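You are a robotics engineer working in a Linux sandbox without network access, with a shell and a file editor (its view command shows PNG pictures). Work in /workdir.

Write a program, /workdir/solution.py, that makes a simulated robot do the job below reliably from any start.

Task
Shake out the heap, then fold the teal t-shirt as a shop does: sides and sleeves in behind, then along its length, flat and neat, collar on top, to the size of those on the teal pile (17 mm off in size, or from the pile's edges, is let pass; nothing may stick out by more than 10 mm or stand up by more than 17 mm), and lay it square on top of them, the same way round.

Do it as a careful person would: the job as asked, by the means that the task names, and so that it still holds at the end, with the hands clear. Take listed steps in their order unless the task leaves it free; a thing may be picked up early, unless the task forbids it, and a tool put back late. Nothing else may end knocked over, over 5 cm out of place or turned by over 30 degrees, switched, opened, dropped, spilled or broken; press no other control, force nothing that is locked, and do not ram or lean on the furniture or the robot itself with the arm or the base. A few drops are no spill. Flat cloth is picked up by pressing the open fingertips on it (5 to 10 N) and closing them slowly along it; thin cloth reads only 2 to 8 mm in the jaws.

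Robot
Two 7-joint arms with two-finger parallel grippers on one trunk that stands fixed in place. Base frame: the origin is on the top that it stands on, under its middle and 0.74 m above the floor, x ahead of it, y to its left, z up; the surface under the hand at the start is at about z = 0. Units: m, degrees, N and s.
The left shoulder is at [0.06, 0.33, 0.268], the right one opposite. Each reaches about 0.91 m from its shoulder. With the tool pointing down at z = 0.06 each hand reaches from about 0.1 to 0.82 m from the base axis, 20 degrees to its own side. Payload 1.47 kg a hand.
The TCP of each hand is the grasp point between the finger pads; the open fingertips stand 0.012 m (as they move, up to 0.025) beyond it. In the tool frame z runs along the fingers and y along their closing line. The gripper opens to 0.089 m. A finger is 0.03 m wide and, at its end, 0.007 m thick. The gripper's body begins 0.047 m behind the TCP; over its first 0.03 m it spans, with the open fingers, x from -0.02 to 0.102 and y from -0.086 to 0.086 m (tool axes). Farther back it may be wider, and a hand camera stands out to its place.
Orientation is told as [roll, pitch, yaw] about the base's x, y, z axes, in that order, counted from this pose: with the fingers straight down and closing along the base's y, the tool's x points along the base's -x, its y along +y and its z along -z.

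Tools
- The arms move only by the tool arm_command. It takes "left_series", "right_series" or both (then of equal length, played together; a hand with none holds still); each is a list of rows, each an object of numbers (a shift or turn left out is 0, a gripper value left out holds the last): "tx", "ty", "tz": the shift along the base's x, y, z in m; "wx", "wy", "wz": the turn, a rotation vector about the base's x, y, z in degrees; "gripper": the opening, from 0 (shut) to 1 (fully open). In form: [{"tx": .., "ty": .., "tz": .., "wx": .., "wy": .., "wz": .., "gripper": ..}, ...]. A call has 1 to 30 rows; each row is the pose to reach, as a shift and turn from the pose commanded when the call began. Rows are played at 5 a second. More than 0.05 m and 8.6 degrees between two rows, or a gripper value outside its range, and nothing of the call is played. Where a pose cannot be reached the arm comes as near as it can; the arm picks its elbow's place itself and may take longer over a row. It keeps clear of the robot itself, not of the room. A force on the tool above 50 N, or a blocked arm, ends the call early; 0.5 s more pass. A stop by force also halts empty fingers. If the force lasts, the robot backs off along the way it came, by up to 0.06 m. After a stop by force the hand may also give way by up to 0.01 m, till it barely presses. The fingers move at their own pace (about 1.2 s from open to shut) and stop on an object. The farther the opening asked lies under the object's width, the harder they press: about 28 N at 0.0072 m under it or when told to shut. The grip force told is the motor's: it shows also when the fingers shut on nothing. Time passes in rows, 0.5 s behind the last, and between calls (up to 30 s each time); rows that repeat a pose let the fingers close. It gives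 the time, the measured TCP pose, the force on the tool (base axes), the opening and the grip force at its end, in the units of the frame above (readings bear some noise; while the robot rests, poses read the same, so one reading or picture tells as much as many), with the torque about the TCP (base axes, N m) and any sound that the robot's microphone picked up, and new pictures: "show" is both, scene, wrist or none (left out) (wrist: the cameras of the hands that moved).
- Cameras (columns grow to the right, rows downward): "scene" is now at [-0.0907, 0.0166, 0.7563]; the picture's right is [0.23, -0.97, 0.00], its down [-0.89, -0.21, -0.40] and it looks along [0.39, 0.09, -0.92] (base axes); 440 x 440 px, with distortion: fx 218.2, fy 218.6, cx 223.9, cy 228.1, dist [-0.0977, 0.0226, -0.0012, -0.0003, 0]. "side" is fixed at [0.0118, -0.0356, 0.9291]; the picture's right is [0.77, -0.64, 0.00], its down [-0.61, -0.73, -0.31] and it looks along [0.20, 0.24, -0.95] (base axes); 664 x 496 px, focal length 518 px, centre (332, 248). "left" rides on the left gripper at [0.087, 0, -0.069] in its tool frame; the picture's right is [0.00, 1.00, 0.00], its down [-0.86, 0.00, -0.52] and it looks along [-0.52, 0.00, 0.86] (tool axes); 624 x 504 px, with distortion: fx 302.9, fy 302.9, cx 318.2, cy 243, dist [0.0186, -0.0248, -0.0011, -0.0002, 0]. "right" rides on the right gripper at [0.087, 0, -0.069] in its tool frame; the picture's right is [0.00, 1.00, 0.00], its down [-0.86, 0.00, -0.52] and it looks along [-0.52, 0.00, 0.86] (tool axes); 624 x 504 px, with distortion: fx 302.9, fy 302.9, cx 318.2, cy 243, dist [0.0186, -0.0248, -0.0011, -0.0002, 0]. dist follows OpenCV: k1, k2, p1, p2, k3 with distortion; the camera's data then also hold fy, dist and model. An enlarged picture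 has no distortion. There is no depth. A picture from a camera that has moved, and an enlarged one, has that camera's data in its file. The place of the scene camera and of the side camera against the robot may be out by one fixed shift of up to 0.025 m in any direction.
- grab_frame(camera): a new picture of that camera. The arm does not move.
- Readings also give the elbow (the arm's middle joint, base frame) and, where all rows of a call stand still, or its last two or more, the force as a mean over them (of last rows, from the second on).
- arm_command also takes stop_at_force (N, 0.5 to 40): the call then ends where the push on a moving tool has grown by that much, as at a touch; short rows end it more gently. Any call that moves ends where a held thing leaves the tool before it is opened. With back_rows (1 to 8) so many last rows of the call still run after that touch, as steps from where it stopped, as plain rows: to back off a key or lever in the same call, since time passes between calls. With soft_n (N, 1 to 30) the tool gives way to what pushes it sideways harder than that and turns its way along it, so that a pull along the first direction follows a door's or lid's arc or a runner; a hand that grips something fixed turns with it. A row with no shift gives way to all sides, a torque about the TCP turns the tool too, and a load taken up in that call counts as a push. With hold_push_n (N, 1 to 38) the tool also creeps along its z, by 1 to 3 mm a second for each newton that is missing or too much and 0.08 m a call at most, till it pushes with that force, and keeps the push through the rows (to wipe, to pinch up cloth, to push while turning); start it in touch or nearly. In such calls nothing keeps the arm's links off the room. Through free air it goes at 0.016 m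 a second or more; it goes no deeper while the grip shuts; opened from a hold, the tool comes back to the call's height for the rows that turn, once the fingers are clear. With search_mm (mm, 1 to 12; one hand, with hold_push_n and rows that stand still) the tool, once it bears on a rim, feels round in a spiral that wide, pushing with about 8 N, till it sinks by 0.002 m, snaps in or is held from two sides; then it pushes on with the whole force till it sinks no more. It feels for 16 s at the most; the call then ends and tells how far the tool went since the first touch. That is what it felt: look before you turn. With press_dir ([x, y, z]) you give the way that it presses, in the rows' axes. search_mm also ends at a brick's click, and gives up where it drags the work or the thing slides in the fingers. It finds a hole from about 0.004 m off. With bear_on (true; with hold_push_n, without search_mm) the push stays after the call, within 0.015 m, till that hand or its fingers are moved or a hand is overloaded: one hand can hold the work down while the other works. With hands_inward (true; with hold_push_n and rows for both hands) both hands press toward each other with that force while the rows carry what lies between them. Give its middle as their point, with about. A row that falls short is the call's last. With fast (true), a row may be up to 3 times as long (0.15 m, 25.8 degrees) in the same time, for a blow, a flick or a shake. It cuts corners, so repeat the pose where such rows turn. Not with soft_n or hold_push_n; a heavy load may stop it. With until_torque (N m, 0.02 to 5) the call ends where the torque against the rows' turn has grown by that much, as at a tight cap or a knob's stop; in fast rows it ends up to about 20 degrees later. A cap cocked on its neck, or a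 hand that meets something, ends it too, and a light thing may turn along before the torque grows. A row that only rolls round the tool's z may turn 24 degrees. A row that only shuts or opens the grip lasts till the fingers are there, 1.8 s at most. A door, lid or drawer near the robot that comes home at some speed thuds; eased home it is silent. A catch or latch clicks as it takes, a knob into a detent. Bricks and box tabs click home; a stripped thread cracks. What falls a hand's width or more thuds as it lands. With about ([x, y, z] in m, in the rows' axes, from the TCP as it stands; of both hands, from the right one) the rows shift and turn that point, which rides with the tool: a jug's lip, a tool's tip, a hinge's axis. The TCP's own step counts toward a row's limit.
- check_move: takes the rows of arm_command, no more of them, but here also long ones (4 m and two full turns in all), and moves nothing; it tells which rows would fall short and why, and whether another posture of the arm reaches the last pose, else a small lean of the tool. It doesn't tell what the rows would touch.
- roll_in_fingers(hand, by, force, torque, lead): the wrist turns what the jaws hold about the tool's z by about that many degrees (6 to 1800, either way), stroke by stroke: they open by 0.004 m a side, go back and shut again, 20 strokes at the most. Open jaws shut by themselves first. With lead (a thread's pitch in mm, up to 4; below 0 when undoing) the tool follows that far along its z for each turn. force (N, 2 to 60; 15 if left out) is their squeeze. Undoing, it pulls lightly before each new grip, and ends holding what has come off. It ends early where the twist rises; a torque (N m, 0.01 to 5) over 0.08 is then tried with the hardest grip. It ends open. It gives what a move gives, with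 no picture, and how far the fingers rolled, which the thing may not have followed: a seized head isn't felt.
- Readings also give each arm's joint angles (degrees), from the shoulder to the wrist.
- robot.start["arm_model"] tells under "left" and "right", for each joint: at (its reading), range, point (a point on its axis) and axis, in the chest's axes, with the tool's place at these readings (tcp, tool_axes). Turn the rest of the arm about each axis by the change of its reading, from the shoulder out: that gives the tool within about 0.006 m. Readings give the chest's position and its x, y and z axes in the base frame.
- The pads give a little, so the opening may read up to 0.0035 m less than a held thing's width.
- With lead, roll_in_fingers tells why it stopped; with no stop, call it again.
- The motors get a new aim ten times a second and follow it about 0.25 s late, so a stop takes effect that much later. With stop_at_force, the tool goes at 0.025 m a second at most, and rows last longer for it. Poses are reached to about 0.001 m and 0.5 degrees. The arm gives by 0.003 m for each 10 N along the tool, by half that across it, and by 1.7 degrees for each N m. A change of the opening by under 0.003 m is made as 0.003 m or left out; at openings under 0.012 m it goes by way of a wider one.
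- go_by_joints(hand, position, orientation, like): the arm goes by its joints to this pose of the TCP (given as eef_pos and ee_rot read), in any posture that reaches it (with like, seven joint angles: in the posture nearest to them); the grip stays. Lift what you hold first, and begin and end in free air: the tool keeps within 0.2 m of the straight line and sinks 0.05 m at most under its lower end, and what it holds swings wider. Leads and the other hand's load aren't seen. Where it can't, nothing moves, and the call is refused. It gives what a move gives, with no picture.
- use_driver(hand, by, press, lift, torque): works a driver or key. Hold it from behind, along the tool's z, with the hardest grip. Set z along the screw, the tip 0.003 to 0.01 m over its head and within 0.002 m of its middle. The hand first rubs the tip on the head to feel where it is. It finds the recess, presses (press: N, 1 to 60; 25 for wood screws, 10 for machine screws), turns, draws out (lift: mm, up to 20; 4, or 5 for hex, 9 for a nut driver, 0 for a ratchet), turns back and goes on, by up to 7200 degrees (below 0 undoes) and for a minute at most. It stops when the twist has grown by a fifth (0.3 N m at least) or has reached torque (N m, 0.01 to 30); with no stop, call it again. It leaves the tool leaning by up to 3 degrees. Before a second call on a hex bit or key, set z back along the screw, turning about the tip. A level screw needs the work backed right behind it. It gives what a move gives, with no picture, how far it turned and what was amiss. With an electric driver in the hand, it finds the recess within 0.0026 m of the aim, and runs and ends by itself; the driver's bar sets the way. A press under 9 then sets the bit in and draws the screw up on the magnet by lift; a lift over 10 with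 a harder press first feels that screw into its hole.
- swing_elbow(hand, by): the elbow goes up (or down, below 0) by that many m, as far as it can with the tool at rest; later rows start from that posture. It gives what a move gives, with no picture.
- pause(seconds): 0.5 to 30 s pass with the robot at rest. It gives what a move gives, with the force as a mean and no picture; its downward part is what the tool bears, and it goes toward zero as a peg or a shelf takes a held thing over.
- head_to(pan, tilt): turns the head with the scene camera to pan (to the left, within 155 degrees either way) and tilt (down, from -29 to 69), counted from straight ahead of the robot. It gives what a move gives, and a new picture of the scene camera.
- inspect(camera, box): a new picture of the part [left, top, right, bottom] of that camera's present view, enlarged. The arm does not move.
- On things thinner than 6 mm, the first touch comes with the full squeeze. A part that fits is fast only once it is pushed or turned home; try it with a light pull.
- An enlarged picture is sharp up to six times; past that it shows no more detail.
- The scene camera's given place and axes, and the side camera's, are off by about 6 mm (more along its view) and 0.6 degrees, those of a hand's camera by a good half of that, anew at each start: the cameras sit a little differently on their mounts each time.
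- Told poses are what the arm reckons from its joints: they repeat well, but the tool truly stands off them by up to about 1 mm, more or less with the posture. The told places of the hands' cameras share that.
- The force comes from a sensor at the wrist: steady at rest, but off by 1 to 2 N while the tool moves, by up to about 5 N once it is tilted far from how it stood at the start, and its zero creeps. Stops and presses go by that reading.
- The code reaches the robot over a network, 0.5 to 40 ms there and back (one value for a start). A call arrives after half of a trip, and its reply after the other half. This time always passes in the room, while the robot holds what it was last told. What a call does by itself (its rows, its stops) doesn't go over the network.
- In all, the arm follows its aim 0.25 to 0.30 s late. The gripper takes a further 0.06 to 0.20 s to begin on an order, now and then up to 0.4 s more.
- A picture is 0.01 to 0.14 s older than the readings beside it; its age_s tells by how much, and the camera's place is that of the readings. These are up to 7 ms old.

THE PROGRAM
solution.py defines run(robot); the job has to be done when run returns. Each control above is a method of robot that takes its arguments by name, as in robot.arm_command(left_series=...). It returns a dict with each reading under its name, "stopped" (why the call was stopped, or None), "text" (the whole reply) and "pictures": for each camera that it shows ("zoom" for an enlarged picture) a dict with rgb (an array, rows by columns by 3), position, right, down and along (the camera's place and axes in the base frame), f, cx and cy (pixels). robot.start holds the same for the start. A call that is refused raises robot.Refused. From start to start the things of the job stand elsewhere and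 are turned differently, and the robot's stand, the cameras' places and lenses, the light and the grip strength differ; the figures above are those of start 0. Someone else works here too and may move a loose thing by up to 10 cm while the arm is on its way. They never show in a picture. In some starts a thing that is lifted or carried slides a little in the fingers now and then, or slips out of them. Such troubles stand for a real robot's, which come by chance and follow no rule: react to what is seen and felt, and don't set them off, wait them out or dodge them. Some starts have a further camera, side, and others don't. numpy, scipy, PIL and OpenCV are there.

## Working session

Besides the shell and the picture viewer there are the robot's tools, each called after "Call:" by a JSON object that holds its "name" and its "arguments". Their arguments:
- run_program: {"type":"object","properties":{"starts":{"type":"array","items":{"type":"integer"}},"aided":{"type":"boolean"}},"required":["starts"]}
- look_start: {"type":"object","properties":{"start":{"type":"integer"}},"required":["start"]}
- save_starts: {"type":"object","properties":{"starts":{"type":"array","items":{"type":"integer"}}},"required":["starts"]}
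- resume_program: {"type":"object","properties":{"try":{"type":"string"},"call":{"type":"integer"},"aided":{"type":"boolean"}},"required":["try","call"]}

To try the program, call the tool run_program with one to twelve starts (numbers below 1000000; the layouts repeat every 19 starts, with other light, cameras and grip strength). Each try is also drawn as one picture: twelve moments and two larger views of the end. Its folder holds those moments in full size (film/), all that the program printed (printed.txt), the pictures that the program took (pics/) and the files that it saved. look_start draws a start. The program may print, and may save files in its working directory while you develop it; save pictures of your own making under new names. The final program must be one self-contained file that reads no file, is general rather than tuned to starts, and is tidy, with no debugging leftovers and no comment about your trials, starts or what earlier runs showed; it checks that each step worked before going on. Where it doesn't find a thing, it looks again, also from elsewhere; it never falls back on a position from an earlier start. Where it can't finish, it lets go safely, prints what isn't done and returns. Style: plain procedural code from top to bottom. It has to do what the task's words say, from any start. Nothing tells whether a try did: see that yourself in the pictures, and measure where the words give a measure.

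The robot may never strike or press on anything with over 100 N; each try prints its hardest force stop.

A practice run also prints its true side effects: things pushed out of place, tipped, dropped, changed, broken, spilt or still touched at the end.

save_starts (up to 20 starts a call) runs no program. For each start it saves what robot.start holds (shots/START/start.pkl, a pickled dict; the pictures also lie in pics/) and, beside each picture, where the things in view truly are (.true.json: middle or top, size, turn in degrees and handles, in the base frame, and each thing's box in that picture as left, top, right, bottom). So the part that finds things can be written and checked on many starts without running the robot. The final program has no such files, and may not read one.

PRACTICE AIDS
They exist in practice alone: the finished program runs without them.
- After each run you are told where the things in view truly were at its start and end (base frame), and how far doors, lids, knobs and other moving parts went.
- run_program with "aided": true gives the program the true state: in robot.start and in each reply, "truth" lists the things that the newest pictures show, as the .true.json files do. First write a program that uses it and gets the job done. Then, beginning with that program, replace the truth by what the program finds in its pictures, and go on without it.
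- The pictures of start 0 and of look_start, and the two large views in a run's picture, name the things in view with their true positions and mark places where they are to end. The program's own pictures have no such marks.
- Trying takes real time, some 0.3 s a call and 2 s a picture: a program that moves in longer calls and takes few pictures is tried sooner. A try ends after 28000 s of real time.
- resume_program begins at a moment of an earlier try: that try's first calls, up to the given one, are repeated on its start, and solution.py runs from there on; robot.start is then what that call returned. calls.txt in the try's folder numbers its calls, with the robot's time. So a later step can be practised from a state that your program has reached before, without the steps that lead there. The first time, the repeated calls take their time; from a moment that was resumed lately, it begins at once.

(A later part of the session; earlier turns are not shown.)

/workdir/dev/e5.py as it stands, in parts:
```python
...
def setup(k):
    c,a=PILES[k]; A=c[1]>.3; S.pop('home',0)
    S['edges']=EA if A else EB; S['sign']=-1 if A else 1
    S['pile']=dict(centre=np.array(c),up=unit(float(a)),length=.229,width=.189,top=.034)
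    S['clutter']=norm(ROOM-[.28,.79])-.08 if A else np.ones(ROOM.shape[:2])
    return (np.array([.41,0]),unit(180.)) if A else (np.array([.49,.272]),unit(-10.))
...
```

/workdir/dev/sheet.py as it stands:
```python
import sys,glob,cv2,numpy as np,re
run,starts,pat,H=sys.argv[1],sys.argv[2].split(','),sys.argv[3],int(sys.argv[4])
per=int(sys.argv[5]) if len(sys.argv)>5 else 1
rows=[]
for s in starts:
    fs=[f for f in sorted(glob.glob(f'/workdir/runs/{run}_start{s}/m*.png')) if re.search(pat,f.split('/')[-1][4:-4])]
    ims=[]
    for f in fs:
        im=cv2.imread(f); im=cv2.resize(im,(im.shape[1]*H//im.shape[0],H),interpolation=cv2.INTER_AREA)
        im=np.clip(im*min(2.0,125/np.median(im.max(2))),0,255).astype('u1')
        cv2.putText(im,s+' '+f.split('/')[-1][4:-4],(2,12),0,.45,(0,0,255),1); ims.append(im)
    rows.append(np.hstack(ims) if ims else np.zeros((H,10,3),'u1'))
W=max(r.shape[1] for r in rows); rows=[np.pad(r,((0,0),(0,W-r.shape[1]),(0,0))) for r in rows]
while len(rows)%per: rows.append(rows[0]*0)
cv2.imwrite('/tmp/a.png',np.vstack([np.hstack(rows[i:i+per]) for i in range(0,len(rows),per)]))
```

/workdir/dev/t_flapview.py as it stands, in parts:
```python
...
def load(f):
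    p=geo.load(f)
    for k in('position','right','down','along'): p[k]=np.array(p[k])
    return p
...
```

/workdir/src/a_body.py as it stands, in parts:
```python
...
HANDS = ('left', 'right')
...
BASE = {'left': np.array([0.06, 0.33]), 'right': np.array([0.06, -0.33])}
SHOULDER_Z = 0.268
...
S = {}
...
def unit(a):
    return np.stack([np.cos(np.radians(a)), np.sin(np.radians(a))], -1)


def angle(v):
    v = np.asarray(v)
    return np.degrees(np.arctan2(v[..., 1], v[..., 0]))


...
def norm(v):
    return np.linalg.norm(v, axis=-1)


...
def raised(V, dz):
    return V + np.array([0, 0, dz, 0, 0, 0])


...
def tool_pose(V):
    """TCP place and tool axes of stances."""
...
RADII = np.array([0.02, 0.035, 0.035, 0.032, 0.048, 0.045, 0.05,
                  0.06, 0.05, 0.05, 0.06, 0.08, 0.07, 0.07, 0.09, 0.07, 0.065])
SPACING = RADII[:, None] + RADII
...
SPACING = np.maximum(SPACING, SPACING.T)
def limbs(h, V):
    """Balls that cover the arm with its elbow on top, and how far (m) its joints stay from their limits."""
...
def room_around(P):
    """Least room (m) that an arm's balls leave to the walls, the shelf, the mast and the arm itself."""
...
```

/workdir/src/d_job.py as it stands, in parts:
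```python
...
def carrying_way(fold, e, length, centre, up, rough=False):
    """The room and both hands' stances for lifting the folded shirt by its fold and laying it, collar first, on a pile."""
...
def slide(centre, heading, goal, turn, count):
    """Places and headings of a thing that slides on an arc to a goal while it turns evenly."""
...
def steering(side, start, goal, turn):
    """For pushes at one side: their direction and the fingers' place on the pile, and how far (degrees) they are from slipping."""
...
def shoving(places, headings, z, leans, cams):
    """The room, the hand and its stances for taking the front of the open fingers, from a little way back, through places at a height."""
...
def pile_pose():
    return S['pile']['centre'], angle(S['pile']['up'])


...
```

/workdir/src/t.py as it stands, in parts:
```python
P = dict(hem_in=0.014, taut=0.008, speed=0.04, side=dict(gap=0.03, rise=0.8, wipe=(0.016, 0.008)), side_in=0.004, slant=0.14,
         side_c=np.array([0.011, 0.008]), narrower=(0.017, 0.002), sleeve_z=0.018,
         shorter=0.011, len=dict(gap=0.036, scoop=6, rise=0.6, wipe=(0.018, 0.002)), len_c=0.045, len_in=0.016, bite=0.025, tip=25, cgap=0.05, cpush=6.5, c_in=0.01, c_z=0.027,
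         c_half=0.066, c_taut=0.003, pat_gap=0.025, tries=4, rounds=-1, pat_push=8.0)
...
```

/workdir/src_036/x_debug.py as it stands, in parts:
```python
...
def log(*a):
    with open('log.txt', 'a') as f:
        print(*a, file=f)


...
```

```bash
cd /workdir; python3 dev/sheet.py 037 57,67,70,72 'rpiled' 200 1; ls runs/037_start57 | head -40
```

```text
calls.txt
film
film.png
log.txt
m01_search.png
m02_rpile.png
m03_heap.png
m04_dragged.png
m05_hang.png
m06_first.png
m07_open.png
m08_side.png
m09_side.png
m10_side.png
m11_packet.png
m12_search.png
m13_search.png
m14_rpile.png
m15_rpiled.png
m16_rpiled.png
m17_rpiled.png
m18_rpiled.png
m19_rpiled.png
m20_search.png
pics
printed.txt
solution.py
```

View /tmp/a.png

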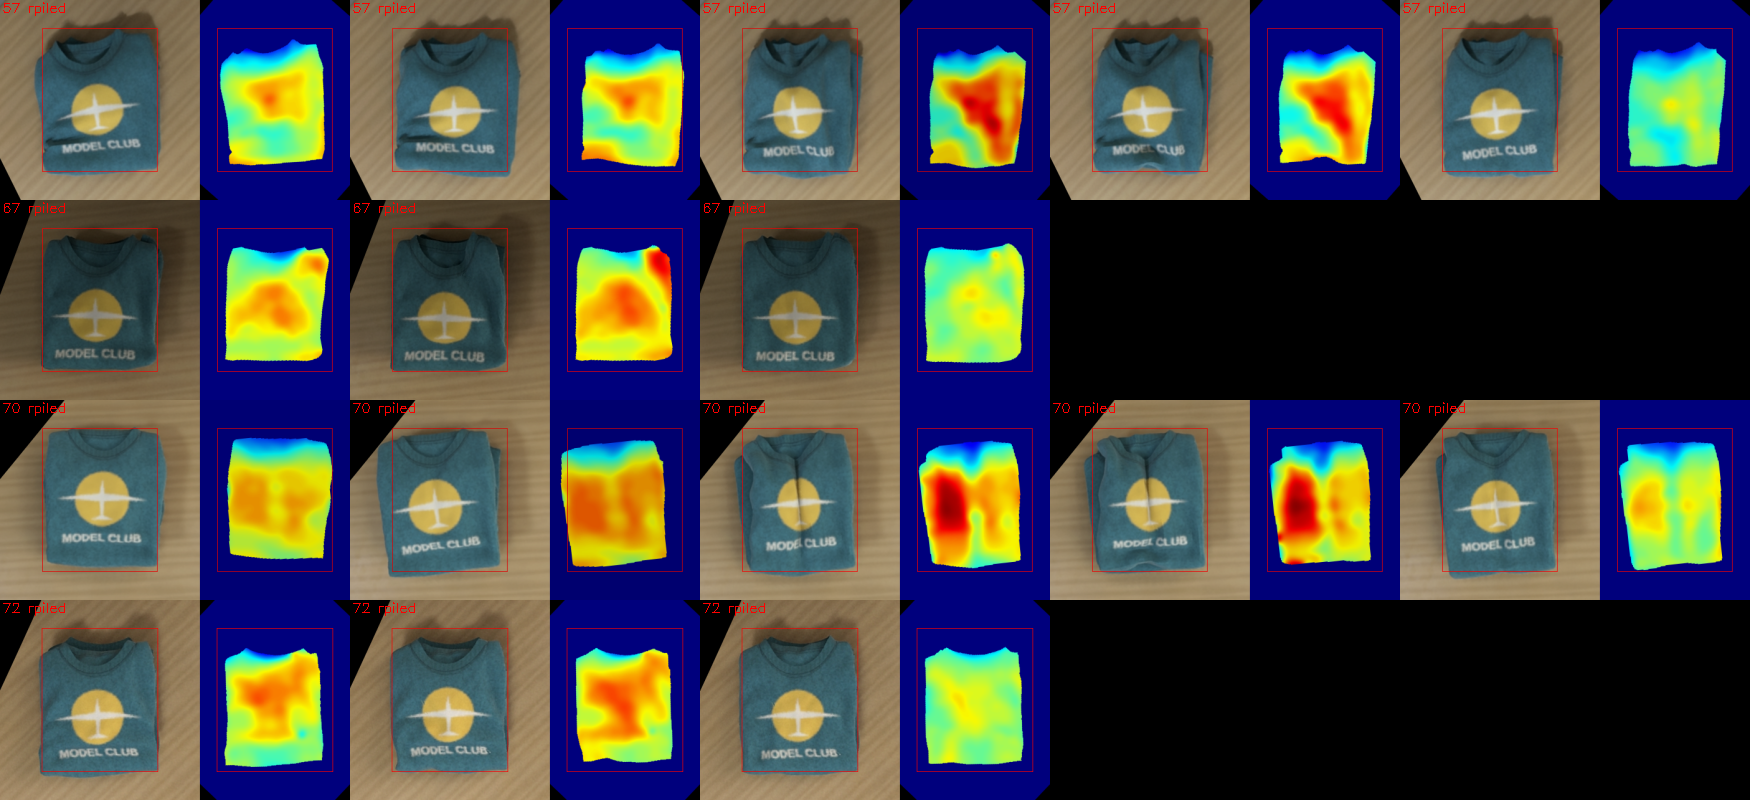

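```bash
cd /workdir; grep -h -A9 -m1 '^push' runs/037_start68/log.txt runs/037_start60/log.txt runs/037_start75/log.txt runs/037_start62/log.txt | grep -v -e search -e 'truth {' | cut -c1-200 | head -44; grep -B6 -A3 '!! Halt' runs/037_start57/log.txt | cut -c1-330; grep -h 'strip widths' runs/037_*/log.txt
```

```text
push left 0.005 [0.439 0.288] 0 [0.044, 0.647, -0.009, 108.742, 3.213, -9.47] 171.2
    truth pile [0.32, 0.253, 0.031] -173.0
pile {'centre': [0.321, 0.255], 'up': [0.131, -0.991], 'length': 0.226, 'width': 0.188} -82.5
push left 0.032 [0.241 0.255] 0 [0.444, 0.258, -0.009, 7.51, -9.914, -1.307] 207.6
    truth pile [0.24, 0.252, 0.031] -174.0
   mount right [ 1.   0.  -1.1] 0.93
pile {'centre': [0.241, 0.253], 'up': [0.117, -0.993], 'length': 0.227, 'width': 0.181} -83.3
push right 0.017 [0.281 0.293] 0 [0.17, 0.142, -0.009, 51.698, 6.198, 7.848] 230.2
--
push left 0.004 [0.468 0.266] -40 [-0.011, 0.598, -0.009, 131.243, 6.593, -7.519] 223.5
    truth pile [0.388, 0.257, 0.031] -167.0
pile {'centre': [0.389, 0.259], 'up': [0.234, -0.972], 'length': 0.232, 'width': 0.191} -76.5
push right 0.018 [0.469 0.279] 30 [0.272, 0.214, -0.009, 13.541, 9.722, 2.341] 259.1
    truth pile [0.452, 0.288, 0.031] -131.0
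pile {'centre': [0.451, 0.29], 'up': [0.757, -0.653], 'length': 0.231, 'width': 0.185} -40.8
push right 0.027 [0.471 0.29 ] 0 [0.316, 0.294, -0.009, 184.24, 9.973, 0.739] 281.0
--
push left 0.01 [0.438 0.307] 10 [0.068, 0.649, -0.009, 106.992, 2.922, -9.563] 179.6
    truth pile [0.367, 0.261, 0.031] -148.0
pile {'centre': [0.367, 0.262], 'up': [0.535, -0.845], 'length': 0.228, 'width': 0.188} -57.7
push right 0.006 [0.467 0.302] 20 [0.256, 0.207, -0.009, 32.314, 8.451, 5.346] 214.9
    truth pile [0.447, 0.312, 0.031] -123.0
pile {'centre': [0.446, 0.314], 'up': [0.836, -0.549], 'length': 0.228, 'width': 0.182} -33.3
push left 0.019 [0.466 0.254] -10 [0.407, 0.441, -0.009, 101.716, 2.031, -9.792] 242.4
--
push left 0.006 [0.47  0.235] -50 [-0.055, 0.598, -0.009, 135.77, 7.165, -6.975] 187.7
      elbow left 225.9 [0.112 0.126] [0.139 0.137]
      elbow left 227.4 [0.004 0.013] [0.174 0.175]
    truth pile [0.392, 0.232, 0.031] -171.0
pile {'centre': [0.396, 0.232], 'up': [0.164, -0.987], 'length': 0.23, 'width': 0.188} -80.6
push right 0.008 [0.476 0.232] 20 [0.274, 0.216, -0.009, 189.421, 9.865, 1.637] 228.2
    truth pile [0.463, 0.246, 0.031] -146.0
pile {'centre': [0.464, 0.246], 'up': [0.569, -0.822], 'length': 0.229, 'width': 0.183} -55.3
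   press {'l': (7.2, 0.0029), 'r': (7.3, 0.0018)}
pinched t 257.0 | l [0.401, 0.066, 0.035] F8.6 gap 0.0023 q[-6, 13, 40, 145, 30, 13, 95] | r [0.405, -0.05, 0.034] F8.5 gap 0.0065 q[36, 13, 1, 140, 35, 21, -86]
   press {'l': (6.8, 0.001)}
pinched t 261.6 | l [0.396, 0.065, 0.034] F11.2 gap 0.0083 q[-5, 13, 40, 146, 32, 13, 94]
down t 268.7 | l [0.455, 0.375, 0.088] F0.2 gap 0.0075 q[-42, 8, 22, 135, 34, 53, -4] | r [0.362, 0.292, 0.089] F0.0 gap 0.006 q[75, 54, -5, 62, -27, 66, 42]
   >> 271.5 stopped in row 8 (left hand): the arm was blocked (arm near the other arm); the commanded pose is now the measured one [([0.136, 0.37, 0.5529], [0.4469, 0.3837, 0.0917]), ([0.1269, -0.0652, 0.3859], [0.3534, 0.3014, 0.0915])]
!! Halt an arm was stopped
      elbow right 277.8 [0.02  0.034 0.049] [ 0.029  0.012 -0.002]
      elbow right 279.9 [0.    0.005 0.013] [0.049 0.04  0.034]
== neaten 281.2
strip widths [0.166 0.176 0.182 0.182 0.186 0.186] middles [-0.007 -0.004 -0.004 -0.001 -0.002 -0.003] length 0.427 all 0.188 -1.2
strip widths [0.175 0.182 0.18  0.18  0.182 0.173] middles [ 0.002  0.001  0.001 -0.     0.    -0.003] length 0.429 all 0.185 1.5
strip widths [0.178 0.186 0.184 0.182 0.184 0.184] middles [-0.001  0.     0.001  0.002  0.001  0.   ] length 0.43 all 0.186 -0.2
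strip widths [0.172 0.18  0.178 0.178 0.182 0.18 ] middles [-0.002 -0.     0.     0.001  0.001  0.001] length 0.428 all 0.185 0.2
strip widths [0.168 0.177 0.176 0.172 0.175 0.177] middles [-0.003  0.002  0.004  0.004  0.003  0.001] length 0.425 all 0.182 -1.2
strip widths [0.172 0.176 0.176 0.178 0.18  0.176] middles [-0.001 -0.002 -0.001  0.001  0.001 -0.002] length 0.432 all 0.183 0.2
strip widths [0.167 0.188 0.186 0.18  0.183 0.182] middles [-0.003  0.001  0.002  0.001 -0.    -0.001] length 0.43 all 0.19 1.0
strip widths [0.173 0.18  0.178 0.176 0.174 0.174] middles [0.001 0.003 0.004 0.003 0.002 0.002] length 0.433 all 0.181 1.0
strip widths [0.183 0.184 0.183 0.182 0.185 0.186] middles [-0.003  0.002  0.003  0.004  0.001 -0.   ] length 0.426 all 0.192 -0.2
strip widths [0.174 0.182 0.182 0.182 0.184 0.184] middles [-0.     0.001  0.001  0.002  0.001  0.001] length 0.428 all 0.186 -2.0
```

```bash
cd /workdir; cat > dev/e10.py <<'E'
exec(open('/workdir/dev/e5.py').read().split("if __name__")[0])
def parts(h,V):
    p,R=tool_pose(V); P,j=limbs(h,V)
    W=P[:,7]-np.r_[BASE[h],SHOULDER_Z]
    own=(norm(P[..., :7, None, :] - P[..., None, 14:, :]) - RADII[:7, None] - RADII[14:]).min((-1,-2))+.015
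    return np.c_[V[:,:2],V[:,3],norm(W),norm(W[:,:2]),j,own,room_around(P)]
for k,goal,turn in ((3,(.469,.266),-40),(11,(.438,.288),0),(5,(.47,.235),-50)):
    setup(k); st=pile_pose(); goal=np.array(goal)
    centres,headings=slide(*st,goal,turn,9)
    n,spot,m=steering((-1,0),st,goal,turn)
    for cam in (180.,0.):
        room,h,V=shoving(centres+spot[0]*unit(headings)+spot[1]*unit(headings+90),headings+angle(n),.003,(10.,),(cam,))
        print(k,spot,m,cam,room,h); print(parts(h,V)[:6])
E
python3 dev/e10.py
```

```text
3 [-0.115  0.025] 12.509299443132107 180.0 -0.027364549404941946 left
[[ -0.085   0.548 175.      0.21    0.21    0.023   0.151   0.062]
 [ -0.05    0.545 175.      0.187   0.187   0.008   0.129   0.062]
 [  0.009   0.542 170.      0.16    0.16   -0.01    0.103   0.062]
 [  0.068   0.534 165.      0.142   0.142  -0.022   0.086   0.062]
 [  0.126   0.521 160.      0.134   0.134  -0.027   0.081   0.062]
 [  0.182   0.503 155.      0.139   0.139  -0.024   0.084   0.062]]
3 [-0.115  0.025] 12.509299443132107 0.0 -0.027364549404941946 left
[[ -0.085   0.548  -5.      0.21    0.21    0.019   0.139   0.062]
 [ -0.05    0.545  -5.      0.187   0.187   0.008   0.128   0.062]
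 [  0.009   0.542 -10.      0.16    0.16   -0.01    0.103   0.062]
 [  0.068   0.534 -15.      0.142   0.142  -0.022   0.086   0.062]
 [  0.126   0.521 -20.      0.134   0.134  -0.027   0.081   0.062]
 [  0.182   0.503 -25.      0.139   0.139  -0.024   0.084   0.062]]
11 [-0.115  0.016] 11.782407031807281 180.0 -0.047108042852248094 left
[[ -0.052   0.623 153.      0.264   0.264   0.057   0.207   0.062]
 [ -0.021   0.607 153.      0.238   0.238   0.042   0.18    0.062]
 [  0.022   0.577 153.      0.197   0.197   0.015   0.138   0.062]
 [  0.064   0.547 153.      0.16    0.16   -0.01    0.102   0.062]
 [  0.107   0.517 153.      0.13    0.13   -0.03    0.075   0.062]
 [  0.149   0.487 153.      0.11    0.11   -0.043   0.057   0.057]]
11 [-0.115  0.016] 11.782407031807281 0.0 -0.047108042852248094 left
[[ -0.052   0.623 -27.      0.264   0.264   0.012   0.177   0.062]
 [ -0.021   0.607 -27.      0.238   0.238   0.015   0.158   0.062]
 [  0.022   0.577 -27.      0.197   0.197   0.015   0.131   0.062]
 [  0.064   0.547 -27.      0.16    0.16   -0.01    0.102   0.062]
 [  0.107   0.517 -27.      0.13    0.13   -0.03    0.075   0.062]
 [  0.149   0.487 -27.      0.11    0.11   -0.043   0.057   0.057]]
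5 [-0.115  0.028] 11.496563017585771 180.0 -0.02472668833063903 left
[[ -0.133   0.545 180.      0.238   0.238   0.042   0.179   0.062]
 [ -0.098   0.545 180.      0.214   0.214   0.026   0.155   0.062]
 [ -0.029   0.547 173.75    0.179   0.179   0.003   0.12    0.062]
 [  0.039   0.541 167.5     0.152   0.152  -0.015   0.095   0.062]
 [  0.106   0.529 161.25    0.138   0.138  -0.025   0.085   0.062]
 [  0.171   0.508 155.      0.139   0.139  -0.024   0.084   0.062]]
5 [-0.115  0.028] 11.496563017585771 0.0 -0.02472668833063903 left
[[ -0.133   0.545   0.      0.238   0.238   0.016   0.16    0.062]
 [ -0.098   0.545   0.      0.214   0.214   0.021   0.146   0.062]
 [ -0.029   0.547  -6.25    0.179   0.179   0.003   0.12    0.062]
 [  0.039   0.541 -12.5     0.152   0.152  -0.015   0.095   0.062]
 [  0.106   0.529 -18.75    0.138   0.138  -0.025   0.085   0.062]
 [  0.171   0.508 -25.      0.139   0.139  -0.024   0.084   0.062]]
```

```bash
cd /workdir; grep -h -e '^carry' -e '^work place' runs/037_*/log.txt | cut -c1-60 | paste - - - - | head; cat > dev/e10.py <<'E'
exec(open('/workdir/dev/e5.py').read().split("if __name__")[0])
fold,e=setup(11)
xs=np.arange(.38,.58,.03)
hs=[int(a) for a in sys.argv[1:]]
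print(' '*5,*['%-28s'%('h=%d x .38..'%h) for h in hs])
for y in np.arange(.39,.13,-.03):
    print('%.2f'%y,*[' '.join('%3d'%(1000*carrying_way(fold,e,.214,np.array([x,y]),unit(float(h)),True)[0]) for x in xs)+' |' for h in hs])
E
python3 dev/e10.py 15 -5 -25 > /tmp/o1 & python3 dev/e10.py -45 -65 -85 > /tmp/o2; wait; cat /tmp/o1 /tmp/o2
```

```text
work place [0.39 0.  ] -180 -0.097	carry 0.014 {'left': ([0.398, 0.072, 0.001, 91.966, 0.686, -	work place [0.39 0.  ] -180 -0.096	carry 0.009 {'left': ([0.408, 0.072, 0.001, 88.359, -0.573, 
work place [0.37 0.  ] -180 -0.097	carry 0.01 {'left': ([0.379, 0.07, 0.001, 90.196, 0.051, -15	work place [0.37 0.  ] -180 -0.097	carry 0.012 {'left': ([0.382, 0.059, 0.001, 93.771, -0.658, 
work place [0.45 0.22] -10 -0.119	carry 0.025 {'left': ([0.441, 0.273, 0.001, 78.284, -7.107, 	work place [0.37 0.  ] -180 -0.097	carry 0.005 {'left': ([0.362, 0.057, 0.001, 86.623, -0.884, 
work place [0.39 0.  ] -180 -0.096	work place [0.39 0.  ] -180 -0.096	carry 0.012 {'left': ([0.405, 0.058, 0.001, 93.346, 1.167, -	work place [0.39 0.  ] -180 -0.097
work place [0.39 0.  ] -180 -0.097	work place [0.39 0.  ] -180 -0.097	work place [0.39 0.  ] -180 -0.097	carry 0.017 {'left': ([0.383, 0.035, 0.001, 85.611, -1.913, 
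work place [0.37 0.  ] -180 -0.097	carry 0.016 {'left': ([0.381, 0.071, 0.001, 85.841, -1.813, 		
      h=15 x .38..                 h=-5 x .38..                 h=-25 x .38..               
0.39 -246 -266 -286 -308 -329 -352 -374 |   2   1  -2 -22 -243 -265 -287 | -65 -45 -22 -11  12  -6 -230 |
0.36 -25 -247 -267 -289 -311 -334 -357 |  11   8   5  -3 -24 -247 -270 | -57 -34 -19  -1  16  -6 -230 |
0.33 -19 -26 -248 -270 -293 -316 -340 |  20  18   9   3  -6 -29 -253 | -33 -20  -3  11  16  -6 -230 |
0.30 -20 -20 -230 -253 -276 -300 -324 |  15  16  12   8  -2 -13 -237 |  -7   5  14  24  16  -6 -230 |
0.27 -17 -15 -24 -236 -260 -284 -309 |   0  13  16  10   4  -8 -234 |  12  10  19  25  16  -6 -230 |
0.24 -12  -7  -8 -231 -245 -270 -295 | -16  -1  15  11   9  -4 -234 |  15  20  25  25  15  -6 -27 |
0.21 -10  -3  -3 -16 -234 -256 -281 | -19 -14   4  15   8  -4 -234 |  23  25  25  25  14  -6 -24 |
0.18  -4  -2   1 -11 -26 -243 -269 | -14 -13  -3  14   7  -4 -234 |  16  23  25  25  14  -6 -24 |
0.15  -4  -1   0   1 -22 -233 -263 |  -9  -9   1  10   9  -4 -234 |  15  23  25  25  14  -4 -24 |
      h=-45 x .38..                h=-65 x .38..                h=-85 x .38..               
0.39 -76 -60 -51 -36 -18 -10 -18 | -296 -297 -299 -303 -308 -313 -320 | -397 -399 -403 -407 -412 -419 -426 |
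0.36 -66 -50 -40 -25  -3   5 -13 | -266 -267 -270 -273 -278 -284 -291 | -367 -370 -373 -378 -383 -390 -397 |
0.33 -51 -41 -27 -12   1   3 -13 | -236 -237 -240 -244 -249 -255 -262 | -337 -340 -343 -348 -354 -361 -368 |
0.30 -42 -28 -17   4   1   3 -13 | -230 -57 -50 -38 -22 -26 -234 | -307 -310 -314 -319 -325 -332 -340 |
0.27 -32 -17   0  14   3   5 -13 | -46 -41 -33 -22  -4   1  -5 | -278 -280 -284 -289 -295 -303 -311 |
0.24 -17   0  14  14   5   4 -13 | -29 -22 -11   0  10   8   5 | -248 -251 -255 -260 -266 -274 -283 |
0.21  -1  10  15  16   5   4 -13 | -11  -6   3  14  10   8   4 | -41 -37 -34 -231 -237 -245 -254 |
0.18   7  22  16  25   6   3 -13 |   3   8  14  19  14   6   0 | -21 -17 -14 -11  -8 -17 -26 |
0.15  22  23  25  25   5   0 -13 |  13  20  18  20  12   5  -3 |  -2   1   8  11  15   9   0 |
```

```bash
cd /workdir; grep -e '^carry' -e '^down' -e 'tight' runs/037_start57/log.txt | cut -c1-420; grep -n -i 'other arm' runs/037_start57/calls.txt | head -3 | cut -c1-200; cat > dev/e10.py <<'E'
exec(open('/workdir/dev/e5.py').read().split("if __name__")[0])
import re,glob
fold,e=setup(0)
st=pickle.load(open('/workdir/shots/0/start.pkl','rb')); S['model']=st['arm_model']; S['chest']=st['chest position']
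for f in sorted(glob.glob('/workdir/runs/03[67]_*/log.txt')):
    t=open(f).read()
    m=re.search(r"^carry (\S+) (\{.*\})",t,re.M)
    if not m or float(eval(m[2])['left'][1][1])<.1: continue
    W={h:np.array(v[1]) for h,v in eval(m[2]).items()}
    out=[]
    for dz in (0,.03,.06):
        L,R=(limbs(h,raised(W[h],dz))[0] for h in HANDS)
        d=norm(L[:,None]-R)-SPACING; i,j=np.unravel_index(d.argmin(),d.shape)
        out.append('%d-%d %.3f'%(i,j,d.min()))
    print(f[14:25],m[1],out,'near' if 'near the other' in t else '',W['left'][3:].round(),W['right'][3:].round())
E
python3 dev/e10.py
```

```text
carry 0.014 {'left': ([0.398, 0.072, 0.001, 91.966, 0.686, -19.988], [0.45, 0.388, 0.064, 41.295, 1.472, -31.982]), 'right': ([0.403, -0.06, 0.001, 91.966, -0.515, 14.991], [0.346, 0.297, 0.064, 41.295, 27.768, -8.884])}
down t 268.7 | l [0.455, 0.375, 0.088] F0.2 gap 0.0075 q[-42, 8, 22, 135, 34, 53, -4] | r [0.362, 0.292, 0.089] F0.0 gap 0.006 q[75, 54, -5, 62, -27, 66, 42]
036_start38 0.019 ['14-6 0.016', '14-6 0.021', '14-6 0.030']  [ 77.  21. -20.] [77. 31. 24.]
036_start41 0.025 ['14-6 0.010', '13-6 0.017', '13-6 0.017'] near [ 57.   7. -35.] [57. 29. -1.]
036_start43 -0.267 ['4-3 0.011', '4-3 0.011', '4-3 0.011']  [91. 25.  0.] [91. 25. 25.]
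036_start48 0.021 ['14-6 0.006', '14-6 0.016', '13-6 0.017']  [ 58.   8. -34.] [58. 29. -1.]
036_start52 0.024 ['14-6 0.016', '14-6 0.021', '14-6 0.030']  [ 61.  17. -21.] [61. 36. 14.]
037_start57 0.014 ['4-3 0.019', '13-7 0.018', '13-7 0.018'] near [ 41.   1. -32.] [41. 28. -9.]
037_start60 0.009 ['14-7 0.009', '13-7 0.016', '13-7 0.014']  [ 48.   5. -32.] [48. 29. -5.]
037_start62 0.01 ['14-7 0.010', '13-7 0.012', '13-7 0.011']  [ 35.   2. -29.] [35. 31. -9.]
037_start63 0.012 ['14-6 0.021', '14-6 0.023', '7-3 0.024']  [ 26.  20. -18.] [26. 42. -7.]
037_start67 0.005 ['4-3 0.042', '4-3 0.042', '4-3 0.042']  [ 80.  22. -19.] [80. 30. 25.]
037_start70 0.012 ['4-3 0.042', '4-3 0.042', '4-3 0.042']  [ 84.  23. -23.] [84. 28. 22.]
037_start72 0.017 ['14-6 0.028', '13-6 0.026', '13-6 0.026']  [ 44.  -1. -35.] [44. 28. -8.]
037_start75 0.016 ['14-6 0.023', '4-3 0.030', '4-3 0.030']  [ 53.   5. -35.] [53. 29. -3.]
```

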